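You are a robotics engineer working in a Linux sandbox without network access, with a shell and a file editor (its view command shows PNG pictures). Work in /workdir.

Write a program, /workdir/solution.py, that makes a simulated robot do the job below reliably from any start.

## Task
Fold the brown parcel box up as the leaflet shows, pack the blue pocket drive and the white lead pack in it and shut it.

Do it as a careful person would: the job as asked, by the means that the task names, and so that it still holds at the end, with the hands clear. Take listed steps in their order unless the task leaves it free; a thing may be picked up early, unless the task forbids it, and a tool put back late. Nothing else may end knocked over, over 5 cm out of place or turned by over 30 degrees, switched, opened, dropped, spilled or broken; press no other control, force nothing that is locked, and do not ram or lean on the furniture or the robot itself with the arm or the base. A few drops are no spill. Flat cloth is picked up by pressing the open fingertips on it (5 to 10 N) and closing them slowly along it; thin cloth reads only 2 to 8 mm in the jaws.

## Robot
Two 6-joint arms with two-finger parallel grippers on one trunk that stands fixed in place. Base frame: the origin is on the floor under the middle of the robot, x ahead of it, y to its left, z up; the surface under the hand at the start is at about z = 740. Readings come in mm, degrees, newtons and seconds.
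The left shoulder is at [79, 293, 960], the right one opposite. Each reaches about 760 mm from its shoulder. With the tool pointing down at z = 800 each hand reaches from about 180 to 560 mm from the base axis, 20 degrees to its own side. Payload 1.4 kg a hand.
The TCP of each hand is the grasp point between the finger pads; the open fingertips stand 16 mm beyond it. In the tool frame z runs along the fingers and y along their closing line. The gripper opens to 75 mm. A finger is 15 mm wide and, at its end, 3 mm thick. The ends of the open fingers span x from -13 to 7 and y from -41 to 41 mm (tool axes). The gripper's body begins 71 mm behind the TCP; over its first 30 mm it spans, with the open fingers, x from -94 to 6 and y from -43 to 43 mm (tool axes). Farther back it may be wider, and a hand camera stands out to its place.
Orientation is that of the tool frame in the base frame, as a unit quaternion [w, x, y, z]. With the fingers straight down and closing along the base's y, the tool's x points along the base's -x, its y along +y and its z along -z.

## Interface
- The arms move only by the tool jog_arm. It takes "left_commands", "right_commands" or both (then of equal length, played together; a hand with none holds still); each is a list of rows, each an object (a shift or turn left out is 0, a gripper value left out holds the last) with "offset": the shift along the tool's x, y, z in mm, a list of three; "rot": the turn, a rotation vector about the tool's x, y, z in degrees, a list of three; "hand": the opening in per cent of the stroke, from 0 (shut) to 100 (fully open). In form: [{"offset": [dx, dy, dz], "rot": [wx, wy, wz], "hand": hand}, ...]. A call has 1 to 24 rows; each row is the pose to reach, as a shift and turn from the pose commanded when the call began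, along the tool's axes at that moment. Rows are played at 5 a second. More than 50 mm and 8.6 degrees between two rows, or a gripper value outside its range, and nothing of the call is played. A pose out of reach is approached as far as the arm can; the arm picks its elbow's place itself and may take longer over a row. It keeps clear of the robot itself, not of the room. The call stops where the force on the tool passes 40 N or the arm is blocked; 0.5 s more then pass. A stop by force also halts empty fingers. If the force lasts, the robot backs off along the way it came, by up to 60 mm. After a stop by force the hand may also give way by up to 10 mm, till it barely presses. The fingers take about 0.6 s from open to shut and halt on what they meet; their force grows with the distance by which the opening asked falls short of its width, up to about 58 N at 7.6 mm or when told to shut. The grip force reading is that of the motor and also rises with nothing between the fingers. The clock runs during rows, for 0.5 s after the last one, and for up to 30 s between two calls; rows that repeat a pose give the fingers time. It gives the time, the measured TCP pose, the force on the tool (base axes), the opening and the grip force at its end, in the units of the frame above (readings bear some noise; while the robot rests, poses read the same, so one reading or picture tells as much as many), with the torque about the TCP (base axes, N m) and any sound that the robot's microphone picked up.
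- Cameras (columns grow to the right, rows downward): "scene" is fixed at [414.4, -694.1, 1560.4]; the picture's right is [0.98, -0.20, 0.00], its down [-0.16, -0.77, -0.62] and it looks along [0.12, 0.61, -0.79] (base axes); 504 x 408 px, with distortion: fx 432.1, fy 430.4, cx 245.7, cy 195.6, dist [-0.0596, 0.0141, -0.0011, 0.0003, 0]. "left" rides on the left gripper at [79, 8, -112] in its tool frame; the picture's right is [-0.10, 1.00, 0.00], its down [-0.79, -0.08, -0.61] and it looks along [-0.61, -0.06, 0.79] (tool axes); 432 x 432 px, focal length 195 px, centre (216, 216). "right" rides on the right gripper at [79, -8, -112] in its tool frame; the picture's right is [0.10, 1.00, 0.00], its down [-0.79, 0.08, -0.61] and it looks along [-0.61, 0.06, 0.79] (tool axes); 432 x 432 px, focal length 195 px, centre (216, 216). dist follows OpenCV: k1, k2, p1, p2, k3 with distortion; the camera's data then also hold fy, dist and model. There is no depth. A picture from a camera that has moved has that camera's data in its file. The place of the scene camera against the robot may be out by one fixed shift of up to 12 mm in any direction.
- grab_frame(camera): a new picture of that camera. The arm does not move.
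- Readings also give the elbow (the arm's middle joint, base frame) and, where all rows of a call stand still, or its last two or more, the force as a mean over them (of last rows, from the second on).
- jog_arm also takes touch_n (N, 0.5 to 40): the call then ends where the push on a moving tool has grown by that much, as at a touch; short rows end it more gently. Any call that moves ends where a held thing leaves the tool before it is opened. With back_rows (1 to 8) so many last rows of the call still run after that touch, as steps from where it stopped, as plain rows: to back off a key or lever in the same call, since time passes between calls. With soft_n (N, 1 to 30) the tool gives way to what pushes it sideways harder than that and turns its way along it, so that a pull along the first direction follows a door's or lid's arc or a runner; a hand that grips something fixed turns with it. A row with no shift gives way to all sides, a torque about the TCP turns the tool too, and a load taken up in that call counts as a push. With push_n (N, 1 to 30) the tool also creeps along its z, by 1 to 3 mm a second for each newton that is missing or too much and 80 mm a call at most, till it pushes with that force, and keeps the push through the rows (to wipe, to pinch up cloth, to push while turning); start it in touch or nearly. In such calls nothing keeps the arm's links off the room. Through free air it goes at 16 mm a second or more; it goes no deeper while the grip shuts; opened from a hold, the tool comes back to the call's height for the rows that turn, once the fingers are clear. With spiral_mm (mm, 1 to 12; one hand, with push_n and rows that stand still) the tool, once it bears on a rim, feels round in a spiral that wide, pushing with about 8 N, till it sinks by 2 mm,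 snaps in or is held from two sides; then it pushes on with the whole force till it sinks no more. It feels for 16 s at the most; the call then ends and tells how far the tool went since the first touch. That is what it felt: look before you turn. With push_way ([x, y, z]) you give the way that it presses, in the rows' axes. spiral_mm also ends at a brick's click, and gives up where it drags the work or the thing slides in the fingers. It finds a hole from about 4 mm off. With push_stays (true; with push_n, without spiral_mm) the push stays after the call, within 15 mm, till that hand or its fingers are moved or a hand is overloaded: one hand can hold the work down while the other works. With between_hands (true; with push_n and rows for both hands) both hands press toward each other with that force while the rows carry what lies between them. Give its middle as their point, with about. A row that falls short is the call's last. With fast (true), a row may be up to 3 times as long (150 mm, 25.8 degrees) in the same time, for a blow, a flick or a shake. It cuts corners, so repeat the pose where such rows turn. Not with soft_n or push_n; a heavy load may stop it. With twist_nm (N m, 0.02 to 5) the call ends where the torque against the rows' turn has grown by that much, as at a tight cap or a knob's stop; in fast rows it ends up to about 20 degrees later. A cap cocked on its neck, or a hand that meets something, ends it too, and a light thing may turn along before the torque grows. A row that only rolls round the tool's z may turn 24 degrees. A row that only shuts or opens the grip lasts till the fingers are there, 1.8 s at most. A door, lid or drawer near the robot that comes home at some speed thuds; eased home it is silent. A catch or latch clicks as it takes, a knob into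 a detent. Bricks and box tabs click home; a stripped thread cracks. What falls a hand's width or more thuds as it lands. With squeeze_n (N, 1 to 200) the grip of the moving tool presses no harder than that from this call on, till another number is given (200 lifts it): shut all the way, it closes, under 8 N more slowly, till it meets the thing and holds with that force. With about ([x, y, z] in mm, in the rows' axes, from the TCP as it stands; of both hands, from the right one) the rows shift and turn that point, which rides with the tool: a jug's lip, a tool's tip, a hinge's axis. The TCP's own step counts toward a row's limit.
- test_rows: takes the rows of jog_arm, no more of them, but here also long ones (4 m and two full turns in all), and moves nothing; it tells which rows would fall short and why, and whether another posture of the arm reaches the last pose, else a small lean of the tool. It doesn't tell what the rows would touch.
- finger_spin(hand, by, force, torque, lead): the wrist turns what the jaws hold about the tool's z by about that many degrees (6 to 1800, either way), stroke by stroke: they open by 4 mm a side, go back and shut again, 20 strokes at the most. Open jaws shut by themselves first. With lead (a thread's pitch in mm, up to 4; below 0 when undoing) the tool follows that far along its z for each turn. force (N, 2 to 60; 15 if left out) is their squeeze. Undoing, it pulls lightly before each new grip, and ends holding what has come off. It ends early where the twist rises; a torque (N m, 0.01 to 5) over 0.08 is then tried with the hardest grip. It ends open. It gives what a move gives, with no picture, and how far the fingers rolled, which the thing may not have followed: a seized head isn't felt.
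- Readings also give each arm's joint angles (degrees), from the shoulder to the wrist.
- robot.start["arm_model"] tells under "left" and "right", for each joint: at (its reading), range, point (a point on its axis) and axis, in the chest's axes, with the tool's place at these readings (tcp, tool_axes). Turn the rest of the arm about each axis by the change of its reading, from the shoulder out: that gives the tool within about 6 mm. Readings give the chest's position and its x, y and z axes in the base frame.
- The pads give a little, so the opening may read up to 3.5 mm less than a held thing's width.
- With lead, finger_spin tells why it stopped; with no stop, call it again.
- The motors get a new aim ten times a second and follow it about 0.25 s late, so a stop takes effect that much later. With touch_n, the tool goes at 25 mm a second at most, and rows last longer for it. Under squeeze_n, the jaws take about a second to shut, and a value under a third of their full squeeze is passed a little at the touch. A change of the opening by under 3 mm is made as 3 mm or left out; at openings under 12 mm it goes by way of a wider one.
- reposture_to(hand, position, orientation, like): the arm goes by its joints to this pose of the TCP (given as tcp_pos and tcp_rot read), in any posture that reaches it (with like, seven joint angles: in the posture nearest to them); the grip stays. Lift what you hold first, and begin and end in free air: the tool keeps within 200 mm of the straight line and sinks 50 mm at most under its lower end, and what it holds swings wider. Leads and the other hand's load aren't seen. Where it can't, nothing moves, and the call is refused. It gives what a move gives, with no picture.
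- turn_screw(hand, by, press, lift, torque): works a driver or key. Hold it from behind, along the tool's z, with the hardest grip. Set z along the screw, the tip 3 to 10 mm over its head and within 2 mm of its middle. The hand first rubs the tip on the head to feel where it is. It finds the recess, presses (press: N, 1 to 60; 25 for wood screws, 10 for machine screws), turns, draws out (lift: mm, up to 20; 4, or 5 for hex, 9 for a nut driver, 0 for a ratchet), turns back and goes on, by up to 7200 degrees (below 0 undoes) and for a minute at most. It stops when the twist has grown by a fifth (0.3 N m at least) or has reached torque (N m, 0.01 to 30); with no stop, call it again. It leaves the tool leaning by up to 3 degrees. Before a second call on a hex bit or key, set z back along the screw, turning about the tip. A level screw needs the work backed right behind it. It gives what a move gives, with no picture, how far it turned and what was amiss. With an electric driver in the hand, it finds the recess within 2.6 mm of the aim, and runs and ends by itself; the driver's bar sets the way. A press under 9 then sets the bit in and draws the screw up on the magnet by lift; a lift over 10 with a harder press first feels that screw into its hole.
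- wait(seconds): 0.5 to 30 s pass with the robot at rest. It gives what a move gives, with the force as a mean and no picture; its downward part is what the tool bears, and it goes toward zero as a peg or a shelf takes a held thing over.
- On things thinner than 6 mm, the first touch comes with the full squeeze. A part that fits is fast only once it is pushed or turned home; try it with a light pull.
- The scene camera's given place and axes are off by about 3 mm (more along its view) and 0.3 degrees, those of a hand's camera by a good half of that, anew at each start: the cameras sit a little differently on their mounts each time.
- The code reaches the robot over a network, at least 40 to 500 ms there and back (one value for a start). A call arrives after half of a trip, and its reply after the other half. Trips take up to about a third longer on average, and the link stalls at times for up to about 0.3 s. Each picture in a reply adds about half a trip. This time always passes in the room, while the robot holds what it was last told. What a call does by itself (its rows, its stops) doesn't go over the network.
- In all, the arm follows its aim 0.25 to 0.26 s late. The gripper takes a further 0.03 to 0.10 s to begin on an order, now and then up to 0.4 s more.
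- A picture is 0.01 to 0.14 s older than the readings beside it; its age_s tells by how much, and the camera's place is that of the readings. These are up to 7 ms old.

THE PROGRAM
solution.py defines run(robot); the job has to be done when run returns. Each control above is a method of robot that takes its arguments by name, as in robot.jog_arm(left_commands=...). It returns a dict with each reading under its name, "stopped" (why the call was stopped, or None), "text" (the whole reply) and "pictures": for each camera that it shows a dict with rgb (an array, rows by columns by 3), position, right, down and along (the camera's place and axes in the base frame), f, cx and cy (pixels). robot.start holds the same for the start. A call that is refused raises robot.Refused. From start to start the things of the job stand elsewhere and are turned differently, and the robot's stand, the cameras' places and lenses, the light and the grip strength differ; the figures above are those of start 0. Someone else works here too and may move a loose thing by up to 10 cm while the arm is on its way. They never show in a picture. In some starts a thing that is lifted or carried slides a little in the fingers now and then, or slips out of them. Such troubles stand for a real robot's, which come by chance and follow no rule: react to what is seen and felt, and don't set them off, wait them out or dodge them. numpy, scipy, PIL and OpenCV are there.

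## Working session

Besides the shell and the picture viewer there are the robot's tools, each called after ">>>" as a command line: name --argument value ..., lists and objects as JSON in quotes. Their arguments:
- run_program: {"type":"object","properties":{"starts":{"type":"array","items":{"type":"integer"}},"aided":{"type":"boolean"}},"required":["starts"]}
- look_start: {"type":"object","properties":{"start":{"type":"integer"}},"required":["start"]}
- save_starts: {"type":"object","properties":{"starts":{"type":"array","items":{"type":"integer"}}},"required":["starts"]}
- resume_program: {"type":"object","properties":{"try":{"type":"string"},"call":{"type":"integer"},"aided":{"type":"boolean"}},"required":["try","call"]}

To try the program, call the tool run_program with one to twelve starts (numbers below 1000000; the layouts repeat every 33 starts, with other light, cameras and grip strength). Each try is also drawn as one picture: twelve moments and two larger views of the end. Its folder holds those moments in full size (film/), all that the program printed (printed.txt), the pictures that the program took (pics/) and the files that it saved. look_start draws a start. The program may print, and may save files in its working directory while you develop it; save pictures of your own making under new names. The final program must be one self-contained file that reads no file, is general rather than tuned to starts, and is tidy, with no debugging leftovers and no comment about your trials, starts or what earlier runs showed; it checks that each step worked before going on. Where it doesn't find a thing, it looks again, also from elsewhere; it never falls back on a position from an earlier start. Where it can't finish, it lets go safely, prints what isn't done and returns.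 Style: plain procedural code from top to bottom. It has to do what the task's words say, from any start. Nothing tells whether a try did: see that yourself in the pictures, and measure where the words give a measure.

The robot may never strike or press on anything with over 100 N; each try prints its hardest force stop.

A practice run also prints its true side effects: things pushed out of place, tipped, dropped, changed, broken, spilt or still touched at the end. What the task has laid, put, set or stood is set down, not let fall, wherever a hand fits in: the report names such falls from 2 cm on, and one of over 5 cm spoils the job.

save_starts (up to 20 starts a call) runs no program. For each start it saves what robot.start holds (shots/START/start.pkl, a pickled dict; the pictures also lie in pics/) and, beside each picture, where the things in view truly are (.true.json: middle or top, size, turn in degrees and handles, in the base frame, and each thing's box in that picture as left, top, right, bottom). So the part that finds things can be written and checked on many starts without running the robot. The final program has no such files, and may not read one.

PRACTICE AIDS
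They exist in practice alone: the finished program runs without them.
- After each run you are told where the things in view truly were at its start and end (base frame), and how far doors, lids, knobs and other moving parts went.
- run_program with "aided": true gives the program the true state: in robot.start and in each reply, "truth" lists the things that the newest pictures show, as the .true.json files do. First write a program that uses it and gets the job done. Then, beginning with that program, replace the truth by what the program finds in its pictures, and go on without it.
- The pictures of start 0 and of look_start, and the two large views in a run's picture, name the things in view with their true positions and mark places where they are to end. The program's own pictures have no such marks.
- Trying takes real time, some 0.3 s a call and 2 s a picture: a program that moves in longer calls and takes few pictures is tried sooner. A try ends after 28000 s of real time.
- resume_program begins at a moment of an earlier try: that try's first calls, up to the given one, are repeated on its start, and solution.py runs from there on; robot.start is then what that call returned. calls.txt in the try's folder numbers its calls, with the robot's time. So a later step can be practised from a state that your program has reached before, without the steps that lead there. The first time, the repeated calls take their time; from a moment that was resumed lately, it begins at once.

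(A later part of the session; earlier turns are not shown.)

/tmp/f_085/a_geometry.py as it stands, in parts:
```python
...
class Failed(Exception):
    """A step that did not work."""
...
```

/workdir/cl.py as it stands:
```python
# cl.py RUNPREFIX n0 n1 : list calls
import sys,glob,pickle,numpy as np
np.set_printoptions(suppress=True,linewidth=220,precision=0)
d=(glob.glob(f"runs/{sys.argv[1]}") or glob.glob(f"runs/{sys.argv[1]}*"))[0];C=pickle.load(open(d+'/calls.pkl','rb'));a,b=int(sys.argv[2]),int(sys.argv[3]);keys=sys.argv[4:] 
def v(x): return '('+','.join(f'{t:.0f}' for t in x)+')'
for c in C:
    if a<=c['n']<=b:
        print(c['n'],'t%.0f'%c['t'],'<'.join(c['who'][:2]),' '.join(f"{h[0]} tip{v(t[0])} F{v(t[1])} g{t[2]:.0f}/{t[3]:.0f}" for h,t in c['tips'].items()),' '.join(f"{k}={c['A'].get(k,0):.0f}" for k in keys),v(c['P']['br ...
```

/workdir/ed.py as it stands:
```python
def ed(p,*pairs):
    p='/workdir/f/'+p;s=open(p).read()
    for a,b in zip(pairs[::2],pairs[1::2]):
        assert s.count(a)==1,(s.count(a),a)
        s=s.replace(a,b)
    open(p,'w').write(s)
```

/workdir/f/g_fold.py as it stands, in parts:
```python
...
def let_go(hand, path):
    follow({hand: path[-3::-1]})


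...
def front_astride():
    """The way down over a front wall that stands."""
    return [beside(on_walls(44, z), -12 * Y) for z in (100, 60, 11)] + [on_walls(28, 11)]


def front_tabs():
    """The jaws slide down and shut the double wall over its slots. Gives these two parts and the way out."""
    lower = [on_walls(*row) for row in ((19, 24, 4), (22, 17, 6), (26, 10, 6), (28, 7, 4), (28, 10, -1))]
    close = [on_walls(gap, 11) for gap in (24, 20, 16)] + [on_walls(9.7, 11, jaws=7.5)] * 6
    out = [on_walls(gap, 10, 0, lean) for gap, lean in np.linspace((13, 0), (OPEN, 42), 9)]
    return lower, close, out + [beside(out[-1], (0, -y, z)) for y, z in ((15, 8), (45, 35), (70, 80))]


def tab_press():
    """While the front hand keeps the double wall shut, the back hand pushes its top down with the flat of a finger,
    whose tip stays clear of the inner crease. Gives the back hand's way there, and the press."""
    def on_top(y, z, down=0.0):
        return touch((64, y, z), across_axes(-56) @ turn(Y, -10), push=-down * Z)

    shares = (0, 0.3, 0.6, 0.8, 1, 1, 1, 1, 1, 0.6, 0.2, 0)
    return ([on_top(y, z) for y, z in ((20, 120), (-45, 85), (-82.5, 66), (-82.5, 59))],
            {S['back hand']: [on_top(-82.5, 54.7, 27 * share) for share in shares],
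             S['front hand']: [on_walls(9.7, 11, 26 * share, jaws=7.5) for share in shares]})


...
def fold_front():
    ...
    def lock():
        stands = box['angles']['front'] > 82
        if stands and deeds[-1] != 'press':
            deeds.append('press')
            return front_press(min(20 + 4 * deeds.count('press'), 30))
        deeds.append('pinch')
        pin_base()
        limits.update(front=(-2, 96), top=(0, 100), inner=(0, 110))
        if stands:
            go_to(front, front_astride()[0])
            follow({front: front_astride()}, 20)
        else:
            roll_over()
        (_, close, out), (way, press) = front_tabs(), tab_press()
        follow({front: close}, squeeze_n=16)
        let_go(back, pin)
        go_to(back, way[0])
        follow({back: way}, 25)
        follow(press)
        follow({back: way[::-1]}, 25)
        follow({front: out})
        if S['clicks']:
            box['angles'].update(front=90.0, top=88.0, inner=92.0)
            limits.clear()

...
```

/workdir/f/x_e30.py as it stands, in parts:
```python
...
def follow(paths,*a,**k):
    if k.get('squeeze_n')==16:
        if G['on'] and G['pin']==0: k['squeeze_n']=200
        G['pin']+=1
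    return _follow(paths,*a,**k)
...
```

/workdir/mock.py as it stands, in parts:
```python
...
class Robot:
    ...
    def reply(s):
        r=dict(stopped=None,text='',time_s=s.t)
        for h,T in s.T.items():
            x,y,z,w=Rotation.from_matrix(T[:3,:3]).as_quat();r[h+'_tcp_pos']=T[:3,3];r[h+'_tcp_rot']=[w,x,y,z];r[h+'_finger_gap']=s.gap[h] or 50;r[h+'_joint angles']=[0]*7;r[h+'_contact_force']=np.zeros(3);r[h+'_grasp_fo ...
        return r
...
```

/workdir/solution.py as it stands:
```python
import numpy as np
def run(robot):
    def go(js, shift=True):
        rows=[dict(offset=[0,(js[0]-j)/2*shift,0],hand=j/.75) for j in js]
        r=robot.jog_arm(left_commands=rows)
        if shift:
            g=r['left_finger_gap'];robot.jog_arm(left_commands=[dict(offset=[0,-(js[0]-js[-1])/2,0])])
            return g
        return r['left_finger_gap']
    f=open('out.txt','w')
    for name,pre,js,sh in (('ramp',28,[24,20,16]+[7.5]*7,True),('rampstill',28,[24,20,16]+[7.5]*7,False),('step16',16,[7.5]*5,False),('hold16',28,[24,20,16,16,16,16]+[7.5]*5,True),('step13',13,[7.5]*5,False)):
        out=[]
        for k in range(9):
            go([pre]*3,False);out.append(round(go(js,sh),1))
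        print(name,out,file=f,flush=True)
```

>>> run_program --starts '[53,59]' --aided true

```text
start 53: the program ran to its end; ended at 194 s after 108 calls; force stops 0; side effects: none; picture: runs/087_start53/film.png
truly, at the start (base frame, mm): brown parcel box middle [347.0, -20.0, 741.0], turned -170.0 degrees; blue pocket drive middle [370.0, 213.0, 748.0], turned 14.0 degrees; brown parcel box inside top [347.0, -22.0, 743.0], turned -170.0 degrees; white lead pack middle [261.0, 299.0, 750.0], turned 100.0 degrees; brown parcel box right side middle [240.0, -39.0, 741.0], turned to 0.0 degrees (shut 90.0, open 0.0); brown parcel box right front ear middle [221.0, 67.0, 741.0], turned to -0.0 degrees (shut 90.0, open 0.0); brown parcel box front wall middle [328.0, 85.0, 741.0], turned to -0.0 degrees (shut 90.0, open 0.0); brown parcel box right back ear middle [259.0, -143.0, 741.0], turned to 0.0 degrees (shut 90.0, open 0.0); brown parcel box back wall middle [366.0, -125.0, 741.0], turned to -0.0 degrees (shut 90.0, open 0.0); brown parcel box wall top middle [323.0, 112.0, 741.0], turned to -0.0 degrees (shut 90.0, open 0.0); brown parcel box inner wall middle [319.0, 139.0, 741.0], turned to 0.0 degrees (shut 90.0, open 0.0); brown parcel box left side middle [454.0, -1.0, 741.0], turned to 0.0 degrees (shut 90.0, open 0.0); brown parcel box left front ear middle [435.0, 105.0, 741.0], turned to -0.0 degrees (shut 90.0, open 0.0); brown parcel box left back ear middle [472.0, -105.0, 741.0], turned to 0.0 degrees (shut 90.0, open 0.0); brown parcel box right lid wing middle [287.0, -244.0, 741.0], turned to 0.0 degrees (shut 90.0, open 0.0); brown parcel box lid middle [384.0, -224.0, 741.0], turned to 0.0 degrees (shut 90.0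, open 0.0)
truly, at the end (base frame, mm): brown parcel box middle [347.0, -20.0, 741.0], turned -170.0 degrees; blue pocket drive middle [370.0, 213.0, 748.0], turned 14.0 degrees; brown parcel box inside top [347.0, -22.0, 743.0], turned -170.0 degrees; white lead pack middle [261.0, 299.0, 750.0], turned 100.0 degrees; brown parcel box right side middle [240.0, -39.0, 741.0], turned to 0.0 degrees (shut 90.0, open 0.0); brown parcel box right front ear middle [221.0, 67.0, 741.0], turned to -0.0 degrees (shut 90.0, open 0.0); brown parcel box front wall middle [328.0, 85.0, 741.0], turned to -0.0 degrees (shut 90.0, open 0.0); brown parcel box right back ear middle [259.0, -143.0, 741.0], turned to 0.0 degrees (shut 90.0, open 0.0); brown parcel box back wall middle [366.0, -125.0, 741.0], turned to -0.0 degrees (shut 90.0, open 0.0); brown parcel box wall top middle [323.0, 112.0, 741.0], turned to -0.0 degrees (shut 90.0, open 0.0); brown parcel box inner wall middle [319.0, 139.0, 741.0], turned to 0.0 degrees (shut 90.0, open 0.0); brown parcel box left side middle [454.0, -1.0, 741.0], turned to 0.0 degrees (shut 90.0, open 0.0); brown parcel box left front ear middle [435.0, 105.0, 741.0], turned to -0.0 degrees (shut 90.0, open 0.0); brown parcel box left back ear middle [472.0, -105.0, 741.0], turned to 0.0 degrees (shut 90.0, open 0.0); brown parcel box right lid wing middle [287.0, -244.0, 741.0], turned to 0.0 degrees (shut 90.0, open 0.0); brown parcel box lid middle [384.0, -224.0, 741.0], turned to 0.0 degrees (shut 90.0, open 0.0)
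truly, parts that move: brown parcel box right side turns from 90 (shut) to 0 (open) degrees: 0 at the start, 0 to 0 on the way, 0 at the end; brown parcel box right front ear turns from 90 (shut) to 0 (open) degrees: -0 at the start, -0 to -0 on the way, -0 at the end; brown parcel box front wall turns from 90 (shut) to 0 (open) degrees: -0 at the start, -0 to -0 on the way, -0 at the end; brown parcel box right back ear turns from 90 (shut) to 0 (open) degrees: 0 at the start, 0 to 0 on the way, 0 at the end; brown parcel box back wall turns from 90 (shut) to 0 (open) degrees: -0 at the start, -0 to -0 on the way, -0 at the end; brown parcel box wall top turns from 90 (shut) to 0 (open) degrees: -0 at the start, -0 to -0 on the way, -0 at the end; brown parcel box inner wall turns from 90 (shut) to 0 (open) degrees: 0 at the start, 0 to 0 on the way, 0 at the end; brown parcel box left side turns from 90 (shut) to 0 (open) degrees: 0 at the start, 0 to 0 on the way, 0 at the end

start 59: the program ran to its end; ended at 197 s after 108 calls; force stops 0; side effects: none; picture: runs/087_start59/film.png
truly, at the start (base frame, mm): brown parcel box middle [415.0, -285.0, 741.0], turned 168.0 degrees; blue pocket drive middle [585.0, -8.0, 748.0], turned 94.0 degrees; brown parcel box inside top [414.0, -287.0, 743.0], turned 168.0 degrees; white lead pack middle [449.0, -2.0, 750.0], turned 145.0 degrees; brown parcel box right side middle [309.0, -262.0, 741.0], turned to 0.0 degrees (shut 90.0, open 0.0); brown parcel box right front ear middle [332.0, -157.0, 741.0], turned to -0.0 degrees (shut 90.0, open 0.0); brown parcel box right back ear middle [286.0, -365.0, 741.0], turned to 0.0 degrees (shut 90.0, open 0.0); brown parcel box front wall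 middle [437.0, -181.0, 741.0], turned to -0.0 degrees (shut 90.0, open 0.0); brown parcel box back wall middle [392.0, -389.0, 741.0], turned to -0.0 degrees (shut 90.0, open 0.0); brown parcel box wall top middle [443.0, -154.0, 741.0], turned to -0.0 degrees (shut 90.0, open 0.0); brown parcel box inner wall middle [449.0, -127.0, 741.0], turned to 0.0 degrees (shut 90.0, open 0.0); brown parcel box right lid wing middle [274.0, -469.0, 741.0], turned to 0.0 degrees (shut 90.0, open 0.0); brown parcel box left side middle [521.0, -308.0, 741.0], turned to 0.0 degrees (shut 90.0, open 0.0); brown parcel box left front ear middle [544.0, -203.0, 741.0], turned to -0.0 degrees (shut 90.0, open 0.0); brown parcel box lid middle [370.0, -487.0, 741.0], turned to 0.0 degrees (shut 90.0, open 0.0); brown parcel box left back ear middle [498.0, -411.0, 741.0], turned to 0.0 degrees (shut 90.0, open 0.0)
truly, at the end (base frame, mm): brown parcel box middle [415.0, -285.0, 741.0], turned 168.0 degrees; blue pocket drive middle [585.0, -8.0, 748.0], turned 94.0 degrees; brown parcel box inside top [414.0, -287.0, 743.0], turned 168.0 degrees; white lead pack middle [449.0, -2.0, 750.0], turned 145.0 degrees; brown parcel box right side middle [309.0, -262.0, 741.0], turned to 0.0 degrees (shut 90.0, open 0.0); brown parcel box right front ear middle [332.0, -157.0, 741.0], turned to -0.0 degrees (shut 90.0, open 0.0); brown parcel box right back ear middle [286.0, -365.0, 741.0], turned to 0.0 degrees (shut 90.0, open 0.0); brown parcel box front wall middle [437.0, -181.0, 741.0], turned to -0.0 degrees (shut 90.0, open 0.0); brown parcel box back wall middle [392.0, -389.0, 741.0], turned to -0.0 degrees (shut 90.0, open 0.0); brown parcel box wall top middle [443.0, -154.0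, 741.0], turned to -0.0 degrees (shut 90.0, open 0.0); brown parcel box inner wall middle [449.0, -127.0, 741.0], turned to 0.0 degrees (shut 90.0, open 0.0); brown parcel box right lid wing middle [274.0, -469.0, 741.0], turned to 0.0 degrees (shut 90.0, open 0.0); brown parcel box left side middle [521.0, -308.0, 741.0], turned to 0.0 degrees (shut 90.0, open 0.0); brown parcel box left front ear middle [544.0, -203.0, 741.0], turned to -0.0 degrees (shut 90.0, open 0.0); brown parcel box lid middle [370.0, -487.0, 741.0], turned to 0.0 degrees (shut 90.0, open 0.0); brown parcel box left back ear middle [498.0, -411.0, 741.0], turned to 0.0 degrees (shut 90.0, open 0.0)
truly, parts that move: brown parcel box right side turns from 90 (shut) to 0 (open) degrees: 0 at the start, 0 to 0 on the way, 0 at the end; brown parcel box right front ear turns from 90 (shut) to 0 (open) degrees: -0 at the start, -0 to -0 on the way, -0 at the end; brown parcel box right back ear turns from 90 (shut) to 0 (open) degrees: 0 at the start, 0 to 0 on the way, 0 at the end; brown parcel box front wall turns from 90 (shut) to 0 (open) degrees: -0 at the start, -0 to -0 on the way, -0 at the end; brown parcel box back wall turns from 90 (shut) to 0 (open) degrees: -0 at the start, -0 to -0 on the way, -0 at the end; brown parcel box wall top turns from 90 (shut) to 0 (open) degrees: -0 at the start, -0 to -0 on the way, -0 at the end; brown parcel box inner wall turns from 90 (shut) to 0 (open) degrees: 0 at the start, 0 to 0 on the way, 0 at the end; brown parcel box right lid wing turns from 90 (shut) to 0 (open) degrees: 0 at the start, 0 to 0 on the way, 0 at the end
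```

```bash
cd /workdir && cat runs/087*/out.txt; cp /tmp/final_085.py solution.py
```

```text
ramp [7.0, 8.1, 8.3, 8.6, 7.0, 7.8, 6.8, 7.8, 7.8]
rampstill [7.8, 7.5, 7.0, 7.8, 8.3, 6.5, 8.3, 8.6, 7.0]
step16 [8.1, 7.8, 7.8, 7.8, 7.3, 6.5, 7.3, 6.5, 7.0]
hold16 [8.3, 8.3, 6.8, 7.3, 7.0, 7.8, 7.5, 7.0, 8.1]
step13 [7.8, 7.8, 7.8, 7.3, 6.8, 7.3, 6.8, 7.3, 6.8]
ramp [6.8, 7.6, 7.2, 8.4, 6.8, 8.0, 6.5, 7.2, 8.4]
rampstill [6.5, 6.8, 8.0, 8.4, 8.4, 6.8, 7.2, 6.5, 6.8]
step16 [7.6, 6.8, 8.0, 8.0, 8.0, 8.0, 8.4, 6.5, 7.2]
hold16 [8.4, 8.4, 6.5, 7.2, 6.5, 6.8, 7.2, 7.6, 7.2]
step13 [6.8, 7.6, 7.2, 8.4, 6.5, 7.2, 6.5, 7.2, 8.4]
```

```bash
cd /workdir && cat > /tmp/e2.py <<'EOF'
from ed import ed
ed('g_fold.py',
'''def tab_press():
''','''def pinch_walls():
    """Shuts the double wall. In a hard pinch its inner wall cannot slide down, so such a pinch is taken anew."""
    hand, close = S['front hand'], front_tabs()[1]
    for path in [close] + [close[2:3] + close[2:]] * 4:
        follow({hand: path})
        if S['reply'][hand + '_grasp_force'] < 23:
            break
    if not 8.2 < S['reply'][hand + '_finger_gap'] < 12:
        raise Failed('the double wall is not shut between the fingers')


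def tab_press():
''',
'''        (_, close, out), (way, press) = front_tabs(), tab_press()
        follow({front: close}, squeeze_n=16)
        let_go(back, pin)
''','''        pinch_walls()
        let_go(back, pin)
        way, press = tab_press()
''',
'''        follow({front: out})
        if S['clicks']:''','''        follow({front: front_tabs()[2]})
        if S['clicks']:''',
'''            follow({front: front_astride()}, 20)''','''            follow({front: front_astride()}, 20, squeeze_n=200)''')
EOF
PYTHONPATH=. python3 /tmp/e2.py; sed -n '/^def fold_front/,/^def backward/p' f/g_fold.py; sed -i "s/r\[h+'_finger_gap'\]=s.gap\[h\] or 50/r[h+'_finger_gap']=(9 if abs(s.gap[h]-7.5)<.01 else s.gap[h]) or 50/" mock.py; python3 mock.py 41 59 | cut -c1-300
```

```text
def fold_front():
    box, front, back = S['box'], S['front hand'], S['back hand']
    pin, limits, deeds, stops = hold_path(back, 45, 18), {'front': (-2, 55)}, ['lift'], []

    def pin_base():
        ready_for([front_needs()])
        make_room(front)
        hold(back, pin)

    def raised():
        look_with_both(limits, -160)
        return box['angles']['front'] > 25

    def lift():
        pin_base()
        flat = box['angles']['front'] < 5
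        for high in (False, True) if flat else (True,):
            way, feel, up = front_lift(high)
            go_to(front, way[0])
            follow({front: way}, 25, 0)
            follow({front: feel}, **({'push_n': 4 if high else 2} if flat else {}))
            follow({front: up})
        limits.update(top=(-3, 30))
        let_go(back, pin)

    def locked():
        look_with_both(limits)
        return box['angles']['front'] > 82 and S['clicks'] >= 2 and deeds[-1] == 'press'

    def roll_over():
        stops.append(S['stops'])
        fresh, over = front_uncreased(), front_roll()
        go_to(front, over[0])
        S['clicks'] = 0
        box['angles'].update(front=48.0, top=45.0, inner=50.0)
        follow({front: over})
        upright = np.interp(tip_in_box(front)[1], (-78, -73), (0, 1)) if fresh else stops[-1] > stops[-2]
        follow({front: front_squeeze(21 + 13 * upright) + front_tabs()[0]}, squeeze_n=200)
        if tip_in_box(front)[2] > 24:
            S['stops'] += 1
            raise Failed('the inner wall did not go down')

    def lock():
        stands = box['angles']['front'] > 82
        if stands and deeds[-1] != 'press':
            deeds.append('press')
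            return front_press(min(20 + 4 * deeds.count('press'), 30))
        deeds.append('pinch')
        pin_base()
        limits.update(front=(-2, 96), top=(0, 100), inner=(0, 110))
        if stands:
            go_to(front, front_astride()[0])
            follow({front: front_astride()}, 20, squeeze_n=200)
        else:
            roll_over()
        pinch_walls()
        let_go(back, pin)
        way, press = tab_press()
        go_to(back, way[0])
        follow({back: way}, 25)
        follow(press)
        follow({back: way[::-1]}, 25)
        follow({front: front_tabs()[2]})
        if S['clicks']:
            box['angles'].update(front=90.0, top=88.0, inner=92.0)
            limits.clear()

    until('Lifting the front', raised, lift, 6)
    stops.append(S['stops'])
    until('Locking the front wall', locked, lock, 10)


def backward(angle):
41 |1 home[396 -96 0] |2 drag_[418 -136 356] carry[388 -120 354] carry[356 -120 354] |3 carry[388 -108 360] |4 |5 carry[396 -120 366] carry[380 -96 366] |6 carry[364 -48 348] |7 carry[396 -96 360] move_[433 -92 0] carry[388 -96 366] move_[353 -96 6] |8  t 1270 pics 98 cpu 25
59 |1 move_[515 150 60] home[388 -84 180] |2 carry[348 -120 174] |3 carry[388 -84 180] |4 |5 |6 |7 move_[425 -88 0] pull_[506 88 5] move_[353 -88 0] |8 carry[388 -84 174]  t 1101 pics 95 cpu 12
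rss 165
```

```bash
cd /workdir && for s in 140 64; do echo "## $s"; python3 cl.py 086_start$s 0 999 front top inner | grep -B4 -A2 -E "stopped" | cut -c1-200| sed 's/<fold_front:1577//'; done; python3 so2.py 086 | grep -v "^$" | cut -c1-700 | grep -E "##|40N|46 N|FAILED|reach" | cut -c1-420
```

```text
## 140
70 t165 travel:660<view_from:755 r tip(-0,-69,109) F(-4,1,-0) g75/0 front=0 top=-0 inner=-0 (403,-145,-4,2,0)
72 t171 travel:660<go_to:665 r tip(-56,-8,89) F(7,-3,0) g75/0 front=0 top=-0 inner=-0 (403,-145,-4,2,0)
73 t173 travel:660<go_to:665 r tip(-100,0,71) F(4,-1,1) g75/0 front=0 top=-0 inner=-0 (403,-145,-4,2,0)
74 t176 act:1266<fold_alone:1273 r tip(-100,-4,-2) F(9,-3,19) g74/0 front=0 top=-0 inner=-0 (403,-145,-4,2,0)
75 t180 act:1268<fold_alone:1273 r tip(-87,-3,18) F(-1,-0,4) g43/2 front=1 top=0 inner=0 (388,-144,-5,1,0) stopped in row 16 (right hand): the force on the tool passed its limit at 40 N (the readings 
76 t184 back_off:712<fold_alone:1273 r tip(-84,-6,-3) F(6,-3,29) g74/0 front=0 top=0 inner=0 (388,-144,-5,1,0)
77 t187 back_off:712<fold_alone:1273 r tip(-95,-1,62) F(5,-2,-1) g75/0 front=0 top=0 inner=0 (388,-144,-5,1,0)
--
81 t196 travel:660<view_from:755 r tip(-83,-70,109) F(2,1,-2) g75/0 front=0 top=0 inner=0 (388,-144,-5,1,0)
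83 t198 travel:660<view_from:755 r tip(-0,-71,110) F(-0,0,-1) g75/0 front=0 top=0 inner=0 (388,-144,-5,1,0)
85 t202 travel:660<go_to:665 r tip(-98,0,78) F(4,-1,1) g75/0 front=0 top=0 inner=0 (388,-144,-5,1,0)
86 t204 act:1266<fold_alone:1273 r tip(-99,0,-2) F(0,1,15) g74/0 front=0 top=0 inner=0 (388,-144,-5,1,0)
87 t209 act:1268<fold_alone:1273 r tip(-87,3,19) F(-2,-1,2) g35/1 front=0 top=0 inner=0 (378,-142,-5,1,0) stopped in row 16 (right hand): the held thing left the tool; the commanded pose is now the me
88 t210 act:1268<fold_alone:1273 r tip(-89,4,21) F(-2,1,1) g35/1 front=0 top=0 inner=0 (378,-143,-4,1,0) stopped in row 1 (right hand): the held thing left the tool; the commanded pose is now the meas
89 t212 act:1268<fold_alone:1273 r tip(-80,3,14) F(-3,1,17) g36/9 front=0 top=0 inner=0 (375,-142,-4,1,0)
90 t214 act:1269<fold_alone:1273 r tip(-96,-1,89) F(4,-2,-0) g74/0 front=1 top=0 inner=0 (372,-143,-4,1,0)
--
266 t571 travel:660<view_from:755 l tip(-2,130,111) F(-6,-4,-1) g75/0 front=0 top=-0 inner=0 (399,-113,0,1,0)
268 t573 travel:660<view_from:755 r tip(-1,-160,110) F(2,0,0) g75/0 front=0 top=-0 inner=0 (399,-113,0,1,0)
270 t574 travel:660<view_from:755 l tip(-1,131,110) F(2,2,-1) g75/0 front=0 top=-0 inner=0 (399,-113,0,1,0)
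272 t576 travel:660<go_to:665 l tip(-0,40,98) F(-2,-2,-2) g51/0 front=0 top=-0 inner=0 (399,-113,0,1,0)
273 t579 hold:1288<pin_base:1515 l tip(-0,40,7) F(3,1,2) g0/0 front=0 top=-0 inner=0 (399,-113,0,1,0) stopped in row 12 (left hand): the force on the tool passed its limit at 40 N (the readings are fr
274 t582 back_off:712<fold_front:1575 l tip(1,41,91) F(-4,-3,-1) g0/0 front=0 top=-0 inner=0 (399,-113,0,1,0)
276 t583 rise:688<view_from:754 l tip(1,42,105) F(-0,1,-1) g0/0 front=0 top=-0 inner=0 (399,-113,0,1,0)
--
303 t633 hold:1288<pin_base:1515 l tip(3,45,2) F(1,1,22) g0/5 front=31 top=1 inner=1 (397,-113,0,1,0)
304 t636 travel:660<go_to:665 r tip(-1,-204,90) F(3,1,-0) g38/0 front=31 top=1 inner=1 (397,-113,0,1,0)
305 t642 roll_over:1543<lock:1562 r tip(-1,-76,65) F(2,-3,6) g38/0 front=94 top=26 inner=12 (397,-113,0,1,0)
306 t646 roll_over:1543<lock:1562 r tip(-1,-71,38) F(-2,-0,9) g38/2 front=89 top=86 inner=12 (397,-113,0,1,0)
307 t649 roll_over:1545<lock:1562 r tip(3,-68,45) F(1,-4,14) g41/0 front=91 top=85 inner=12 (395,-111,0,1,0) stopped in row 14 (right hand): the force on the tool passed its limit at 46 N (the reading
308 t650 back_off:712 r tip(4,-73,47) F(-3,-5,12) g37/1 front=91 top=84 inner=13 (395,-111,0,1,0) stopped in row 2 (right hand): the force on the tool passed its limit at 44 N (the rea
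309 t655 back_off:712 r tip(1,-71,56) F(-3,-0,-2) g38/0 front=87 top=61 inner=6 (394,-108,0,1,0)
310 t660 back_off:712 r tip(2,-197,81) F(-1,-1,-1) g38/0 front=51 top=49 inner=4 (395,-109,0,1,0)
## 64
77 t166 travel:660<view_from:755 r tip(-84,70,110) F(6,-1,-0) g75/0 front=0 top=0 inner=0 (410,-124,-146,1,0)
79 t168 travel:660<view_from:755 r tip(0,70,109) F(4,-3,-1) g75/0 front=0 top=0 inner=0 (410,-124,-146,1,0)
81 t170 travel:660<go_to:665 r tip(-101,-0,67) F(8,-0,0) g75/0 front=0 top=0 inner=0 (410,-124,-146,1,0)
82 t173 act:1266<fold_alone:1273 r tip(-102,-2,-2) F(6,-0,16) g74/0 front=0 top=0 inner=0 (410,-124,-146,1,0)
83 t178 act:1268<fold_alone:1273 r tip(-90,-2,19) F(1,-0,3) g42/0 front=0 top=-0 inner=-0 (399,-134,-144,1,0) stopped in row 16 (right hand): the held thing left the tool; the commanded pose is now th
84 t179 act:1268<fold_alone:1273 r tip(-88,-3,18) F(1,1,1) g42/0 front=0 top=-0 inner=-0 (399,-134,-144,1,0) stopped in row 1 (right hand): the held thing left the tool; the commanded pose is now the 
85 t180 act:1268<fold_alone:1273 r tip(-77,-4,9) F(-2,-0,15) g43/0 front=0 top=-0 inner=-0 (398,-135,-144,1,0)
86 t183 act:1269<fold_alone:1273 r tip(-101,-0,91) F(-1,1,-1) g75/0 front=0 top=-0 inner=-0 (398,-134,-144,1,0)
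--
127 t262 travel:660<view_from:755 r tip(-1,69,110) F(3,-2,-0) g75/0 front=0 top=-0 inner=0 (375,-158,-141,1,0)
129 t268 travel:660<go_to:665 r tip(103,8,72) F(-3,2,-1) g75/0 front=0 top=-0 inner=0 (375,-158,-141,1,0)
130 t270 travel:660<go_to:665 r tip(102,-0,60) F(3,-2,0) g75/0 front=0 top=-0 inner=0 (375,-158,-141,1,0)
131 t272 act:1266<fold_alone:1273 r tip(108,2,-2) F(-3,1,13) g75/0 front=0 top=-0 inner=0 (375,-158,-141,1,0)
132 t276 act:1268<fold_alone:1273 r tip(100,-1,19) F(-1,1,-1) g51/0 front=0 top=-0 inner=0 (378,-157,-141,1,0) stopped in row 15 (right hand): the force on the tool passed its limit at 40 N (the readi
133 t279 back_off:712<fold_alone:1273 r tip(96,1,-2) F(-5,4,35) g74/0 front=0 top=-0 inner=0 (380,-156,-141,4,2)
134 t282 back_off:712<fold_alone:1273 r tip(97,1,55) F(0,0,-1) g75/0 front=0 top=-0 inner=0 (380,-156,-141,2,0)
--
138 t291 travel:660<view_from:755 r tip(84,70,110) F(1,-1,-0) g75/0 front=0 top=-0 inner=0 (380,-156,-141,2,0)
140 t293 travel:660<view_from:755 r tip(-0,69,110) F(1,-1,-1) g75/0 front=0 top=-0 inner=0 (380,-156,-141,2,0)
142 t296 travel:660<go_to:665 r tip(102,-1,63) F(-2,1,-1) g75/0 front=0 top=-0 inner=0 (380,-156,-141,2,0)
143 t298 act:1266<fold_alone:1273 r tip(108,-4,-1) F(-1,0,12) g75/0 front=0 top=-0 inner=0 (379,-156,-141,1,0)
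144 t302 act:1268<fold_alone:1273 r tip(95,-4,19) F(1,1,2) g42/0 front=0 top=-0 inner=-0 (387,-152,-142,1,0) stopped in row 16 (right hand): the held thing left the tool; the commanded pose is now the
145 t304 act:1268<fold_alone:1273 r tip(88,-5,13) F(7,1,15) g44/0 front=0 top=-0 inner=-0 (388,-151,-142,1,0)
146 t306 act:1269<fold_alone:1273 r tip(102,0,90) F(-0,-1,-1) g75/0 front=0 top=-0 inner=-0 (388,-151,-142,1,0)
--
325 t648 hold:1288<pin_base:1515 r tip(3,43,4) F(-2,-1,17) g0/30 front=31 top=1 inner=1 (382,-112,171,1,0)
326 t651 travel:660<go_to:665 l tip(-1,-203,90) F(0,1,2) g38/0 front=31 top=1 inner=1 (382,-112,171,1,0)
327 t656 roll_over:1543<lock:1562 l tip(-2,-74,66) F(0,-3,6) g38/0 front=94 top=26 inner=12 (382,-112,171,1,0)
328 t660 roll_over:1543<lock:1562 l tip(-2,-70,38) F(-1,1,7) g38/3 front=91 top=86 inner=11 (382,-112,171,1,0)
329 t664 roll_over:1545<lock:1562 l tip(-2,-71,46) F(1,-5,14) g34/0 front=91 top=87 inner=9 (382,-112,171,1,0) stopped in row 15 (left hand): the force on the tool passed its limit at 40 N (the readin
330 t665 back_off:712 l tip(0,-68,48) F(-2,-2,13) g23/2 front=91 top=85 inner=6 (382,-112,171,1,0) stopped in row 2 (left hand): the force on the tool passed its limit at 48 N (the rea
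331 t669 back_off:712 l tip(-0,-75,51) F(-1,-0,-0) g38/0 front=91 top=68 inner=4 (381,-114,171,1,0)
332 t675 back_off:712 l tip(1,-203,80) F(1,0,-2) g38/0 front=51 top=50 inner=2 (381,-114,171,1,0)
## 086_start134
|1@51,t114  |2@51,t114 !68 act row 16 (right): 40N  |3@190,t432  |4@271,t572 
336 t714 LOOK FAILED [391 -83 178] err [-47.2  -5.5 -27.8] F=88(15) T=79(49) I=112(66)
## 086_start140
|1@48,t111  |2@48,t111 !75 act row 16 (right): 40N  |3@185,t418  |4@267,t571 
 !273 hold row 12 (left): 40N !307 roll_over row 14 (right): the force on the tool passed its limi 
Locking the front wall: stopped in row 14 (right hand): the force on the tool passed its limit at 46 N (the readings are from after the stop); the commanded pose is now the measured one.
## 086_start41
## 086_start50
## 086_start51
## 086_start53
|1@50,t117  |2@68,t164 !92 act row 16 (left): 40N  |3@228,t566  |4@311,t733 
## 086_start55
174 t389 LOOK FAILED [404  36 210] err [ 1.8  2.2 -0.2]
## 086_start59
|1@50,t113  |2@59,t139 !101 act row 10 (right): 40N !110 act row 10 (right): 40N  |3@207,t467  |4@288,t624 
## 086_start60
|1@51,t105  |2@51,t105 !93 act row 10 (right): 40N  |3@186,t390  |4@270,t537 
## 086_start64
|1@50,t107  |2@59,t131 !132 act row 15 (right): 40N  |3@227,t474  |4@298,t599 
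 !329 roll_over row 15 (left): 40N !330 back_off row 2 (left): the force on the tool passed its limit  !384 lock click, click'] 
```

```bash
cd /workdir && python3 mk.py final && awk 'length>120' solution.py | wc -l; wc -l solution.py; python3 -m pyflakes solution.py 2>/dev/null | head; grep -n "S\['truth\|truth\|open(" solution.py | head; cp solution.py /tmp/final_088.py; rm -rf /tmp/f_088; cp -r f /tmp/f_088
```

```text
0
2004 solution.py
```

>>> run_program --starts '[144,145,146,147,148,149,150,151,152,153,154,155]'

```text
start 144: the program ran to its end; ended at 1520 s after 601 calls; force stops 1, the hardest at 40 N; side effects: none; picture: runs/088_start144/film.png
truly, at the start (base frame, mm): brown parcel box middle [481.0, -172.0, 741.0], turned -180.0 degrees; blue pocket drive middle [595.0, 264.0, 748.0], turned -133.0 degrees; brown parcel box inside top [481.0, -174.0, 743.0], turned -180.0 degrees; white lead pack middle [401.0, 112.0, 750.0], turned 152.0 degrees; brown parcel box right lid wing middle [384.0, -383.0, 741.0], turned to 0.0 degrees (shut 90.0, open 0.0); brown parcel box right back ear middle [373.0, -278.0, 741.0], turned to 0.0 degrees (shut 90.0, open 0.0); brown parcel box lid flap middle [483.0, -476.0, 741.0], turned to 0.0 degrees (shut 90.0, open 0.0); brown parcel box lid middle [482.0, -379.0, 741.0], turned to 0.0 degrees (shut 90.0, open 0.0); brown parcel box back wall middle [482.0, -278.0, 741.0], turned to -0.0 degrees (shut 90.0, open 0.0); brown parcel box right side middle [373.0, -173.0, 741.0], turned to 0.0 degrees (shut 90.0, open 0.0); brown parcel box left lid wing middle [581.0, -382.0, 741.0], turned to 0.0 degrees (shut 90.0, open 0.0)
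truly, at the end (base frame, mm): brown parcel box inside top [395.0, -90.0, 743.0], turned 174.0 degrees; brown parcel box back wall middle [387.0, -170.0, 766.0], turned to 88.4 degrees (shut 90.0, open 0.0); brown parcel box lid middle [395.0, -94.0, 789.0], turned to 92.5 degrees (shut 90.0, open 0.0); brown parcel box right lid wing middle [316.0, -84.0, 770.0], turned to 90.6 degrees (shut 90.0, open 0.0); brown parcel box right side middle [312.0, -80.0, 766.0], turned to 89.3 degrees (shut 90.0, open 0.0); brown parcel box left side middle [479.0, -97.0, 766.0], turned to 89.3 degrees (shut 90.0, open 0.0); brown parcel box wall top middle [404.0, -10.0, 791.0], turned to 82.7 degrees (shut 90.0, open 0.0); brown parcel box front wall middle [404.0, -7.0, 766.0], turned to 89.5 degrees (shut 90.0, open 0.0); brown parcel box inner wall middle [403.0, -14.0, 767.0], turned to 96.4 degrees (shut 90.0, open 0.0)
truly, parts that move: brown parcel box right lid wing turns from 90 (shut) to 0 (open) degrees: 0 at the start, 0 to 136.9 on the way, 90.6 at the end; brown parcel box right back ear turns from 90 (shut) to 0 (open) degrees: 0 at the start, -2.1 to 172 on the way, 89.5 at the end; brown parcel box lid flap turns from 90 (shut) to 0 (open) degrees: 0 at the start, 0 to 135 on the way, 87.4 at the end; brown parcel box lid turns from 90 (shut) to 0 (open) degrees: 0 at the start, -0.7 to 92.5 on the way, 92.5 at the end; brown parcel box back wall turns from 90 (shut) to 0 (open) degrees: -0 at the start, -0.4 to 90.5 on the way, 88.4 at the end; brown parcel box right side turns from 90 (shut) to 0 (open) degrees: 0 at the start, 0 to 135.6 on the way, 89.3 at the end; brown parcel box left lid wing turns from 90 (shut) to 0 (open) degrees: 0 at the start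, 0 to 136.4 on the way, 90.6 at the end; brown parcel box left back ear turns from 90 (shut) to 0 (open) degrees: 0 at the start, -2.1 to 172 on the way, 89.5 at the end
Folding the side+: stopped in row 16 (right hand): the force on the tool passed its limit at 40 N (the readings are from after the stop); the commanded pose is now the measured one.
The box is folded, packed and shut.

start 145: the program ran to its end; ended at 947 s after 466 calls; force stops 0; side effects: none; picture: runs/088_start145/film.png
truly, at the start (base frame, mm): brown parcel box middle [508.0, -79.0, 741.0], turned 150.0 degrees; blue pocket drive middle [599.0, 201.0, 748.0], turned 130.0 degrees; brown parcel box inside top [507.0, -81.0, 743.0], turned 150.0 degrees; white lead pack middle [467.0, 229.0, 750.0], turned 126.0 degrees; brown parcel box lid flap middle [356.0, -342.0, 741.0], turned to 0.0 degrees (shut 90.0, open 0.0); brown parcel box lid middle [404.0, -259.0, 741.0], turned to 0.0 degrees (shut 90.0, open 0.0); brown parcel box right lid wing middle [317.0, -212.0, 741.0], turned to 0.0 degrees (shut 90.0, open 0.0); brown parcel box left lid wing middle [488.0, -311.0, 741.0], turned to 0.0 degrees (shut 90.0, open 0.0); brown parcel box back wall middle [455.0, -171.0, 741.0], turned to -0.0 degrees (shut 90.0, open 0.0); brown parcel box right back ear middle [361.0, -117.0, 741.0], turned to 0.0 degrees (shut 90.0, open 0.0); brown parcel box left back ear middle [549.0, -225.0, 741.0], turned to 0.0 degrees (shut 90.0, open 0.0)
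truly, at the end (base frame, mm): brown parcel box back wall middle [375.0, -162.0, 766.0], turned to 87.3 degrees (shut 90.0, open 0.0); brown parcel box lid middle [377.0, -86.0, 792.0], turned to 91.6 degrees (shut 90.0, open 0.0); brown parcel box right lid wing middle [297.0, -81.0, 773.0], turned to 90.0 degrees (shut 90.0, open 0.0); brown parcel box right side middle [293.0, -77.0, 766.0], turned to 89.3 degrees (shut 90.0, open 0.0); brown parcel box wall top middle [378.0, 0.0, 791.0], turned to 88.1 degrees (shut 90.0, open 0.0); brown parcel box front wall middle [378.0, 3.0, 766.0], turned to 89.4 degrees (shut 90.0, open 0.0); brown parcel box lid flap middle [378.0, -9.0, 773.0], turned to 87.9 degrees (shut 90.0, open 0.0); brown parcel box left side middle [461.0, -80.0, 766.0], turned to 89.3 degrees (shut 90.0, open 0.0)
truly, parts that move: brown parcel box lid flap turns from 90 (shut) to 0 (open) degrees: 0 at the start, 0 to 135 on the way, 87.9 at the end; brown parcel box lid turns from 90 (shut) to 0 (open) degrees: 0 at the start, -0.4 to 91.8 on the way, 91.6 at the end; brown parcel box right lid wing turns from 90 (shut) to 0 (open) degrees: 0 at the start, 0 to 131.2 on the way, 90 at the end; brown parcel box left lid wing turns from 90 (shut) to 0 (open) degrees: 0 at the start, 0 to 134.2 on the way, 91.2 at the end; brown parcel box back wall turns from 90 (shut) to 0 (open) degrees: -0 at the start, -0.2 to 90.5 on the way, 87.3 at the end; brown parcel box right back ear turns from 90 (shut) to 0 (open) degrees: 0 at the start, -1.1 to 172 on the way, 89.4 at the end; brown parcel box left back ear turns from 90 (shut) to 0 (open) degrees: 0 at the start, -0.9 to 172 on the way, 89.4 at the end; brown parcel box right front ear turns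 from 90 (shut) to 0 (open) degrees: -0 at the start, -1 to 170.6 on the way, 89.6 at the end
The box is folded, packed and shut.

start 146: the program ran to its end; ended at 1000 s after 479 calls; force stops 0; side effects: none; picture: runs/088_start146/film.png
truly, at the start (base frame, mm): brown parcel box middle [457.0, -95.0, 741.0], turned -170.0 degrees; blue pocket drive middle [451.0, 251.0, 748.0], turned 68.0 degrees; brown parcel box inside top [458.0, -97.0, 743.0], turned -170.0 degrees; white lead pack middle [299.0, 215.0, 750.0], turned -19.0 degrees; brown parcel box right lid wing middle [396.0, -320.0, 741.0], turned to 0.0 degrees (shut 90.0, open 0.0); brown parcel box inner wall middle [430.0, 64.0, 741.0], turned to 0.0 degrees (shut 90.0, open 0.0); brown parcel box wall top middle [435.0, 37.0, 741.0], turned to -0.0 degrees (shut 90.0, open 0.0); brown parcel box right back ear middle [368.0, -218.0, 741.0], turned to 0.0 degrees (shut 90.0, open 0.0); brown parcel box lid flap middle [509.0, -395.0, 741.0], turned to 0.0 degrees (shut 90.0, open 0.0); brown parcel box right front ear middle [332.0, -8.0, 741.0], turned to -0.0 degrees (shut 90.0, open 0.0); brown parcel box lid middle [493.0, -300.0, 741.0], turned to 0.0 degrees (shut 90.0, open 0.0); brown parcel box front wall middle [439.0, 9.0, 741.0], turned to -0.0 degrees (shut 90.0, open 0.0); brown parcel box left front ear middle [546.0, 29.0, 741.0], turned to -0.0 degrees (shut 90.0, open 0.0); brown parcel box back wall middle [475.0, -200.0, 741.0], turned to -0.0 degrees (shut 90.0, open 0.0); brown parcel box right side middle [350.0, -114.0, 741.0], turned to 0.0 degrees (shut 90.0, open 0.0); ring binder middle [731.0, 275.0, 899.0], turned -90.0 degrees
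truly, at the end (base frame, mm): brown parcel box back wall middle [382.0, -149.0, 766.0], turned to 87.4 degrees (shut 90.0, open 0.0); brown parcel box lid middle [384.0, -73.0, 791.0], turned to 92.1 degrees (shut 90.0, open 0.0); brown parcel box right lid wing middle [305.0, -69.0, 772.0], turned to 90.8 degrees (shut 90.0, open 0.0); brown parcel box wall top middle [385.0, 12.0, 791.0], turned to 88.3 degrees (shut 90.0, open 0.0); brown parcel box right side middle [300.0, -65.0, 766.0], turned to 90.2 degrees (shut 90.0, open 0.0); brown parcel box front wall middle [385.0, 16.0, 766.0], turned to 89.4 degrees (shut 90.0, open 0.0); ring binder middle [728.0, 360.0, 899.0], turned -90.0 degrees; brown parcel box inner wall middle [385.0, 8.0, 767.0], turned to 90.9 degrees (shut 90.0, open 0.0); brown parcel box lid flap middle [385.0, 4.0, 772.0], turned to 87.5 degrees (shut 90.0, open 0.0); ring binder middle [731.0, 275.0, 899.0], turned -90.0 degrees; brown parcel box left side middle [468.0, -68.0, 766.0], turned to 89.3 degrees (shut 90.0, open 0.0)
truly, parts that move: brown parcel box right lid wing turns from 90 (shut) to 0 (open) degrees: 0 at the start, 0 to 142.1 on the way, 90.8 at the end; brown parcel box inner wall turns from 90 (shut) to 0 (open) degrees: 0 at the start, 0 to 107.6 on the way, 90.9 at the end; brown parcel box wall top turns from 90 (shut) to 0 (open) degrees: -0 at the start, -0.1 to 92.8 on the way, 88.3 at the end; brown parcel box right back ear turns from 90 (shut) to 0 (open) degrees: 0 at the start, -1.1 to 172 on the way, 90 at the end; brown parcel box lid flap turns from 90 (shut) to 0 (open) degrees: 0 at the start, 0 to 134.1 on the way, 87.5 at the end; brown parcel box right front ear turns from 90 (shut) to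 0 (open) degrees: -0 at the start, -1 to 172 on the way, 89.6 at the end; brown parcel box lid turns from 90 (shut) to 0 (open) degrees: 0 at the start, -0.2 to 92.1 on the way, 92.1 at the end; brown parcel box front wall turns from 90 (shut) to 0 (open) degrees: -0 at the start, -0 to 93.1 on the way, 89.4 at the end
The box is folded, packed and shut.

start 147: the program ran to its end; ended at 1063 s after 460 calls; force stops 0; side effects: none; picture: runs/088_start147/film.png
truly, at the start (base frame, mm): brown parcel box middle [451.0, -101.0, 741.0], turned 128.0 degrees; blue pocket drive middle [459.0, 199.0, 748.0], turned -170.0 degrees; brown parcel box inside top [450.0, -102.0, 743.0], turned 128.0 degrees; white lead pack middle [337.0, 193.0, 750.0], turned 135.0 degrees; brown parcel box left lid wing middle [346.0, -308.0, 741.0], turned to 0.0 degrees (shut 90.0, open 0.0); brown parcel box lid flap middle [212.0, -288.0, 741.0], turned to 0.0 degrees (shut 90.0, open 0.0); brown parcel box lid middle [288.0, -228.0, 741.0], turned to -0.0 degrees (shut 90.0, open 0.0); brown parcel box left back ear middle [435.0, -251.0, 741.0], turned to 0.0 degrees (shut 90.0, open 0.0); brown parcel box right lid wing middle [225.0, -153.0, 741.0], turned to 0.0 degrees (shut 90.0, open 0.0); brown parcel box back wall middle [367.0, -166.0, 741.0], turned to -0.0 degrees (shut 90.0, open 0.0)
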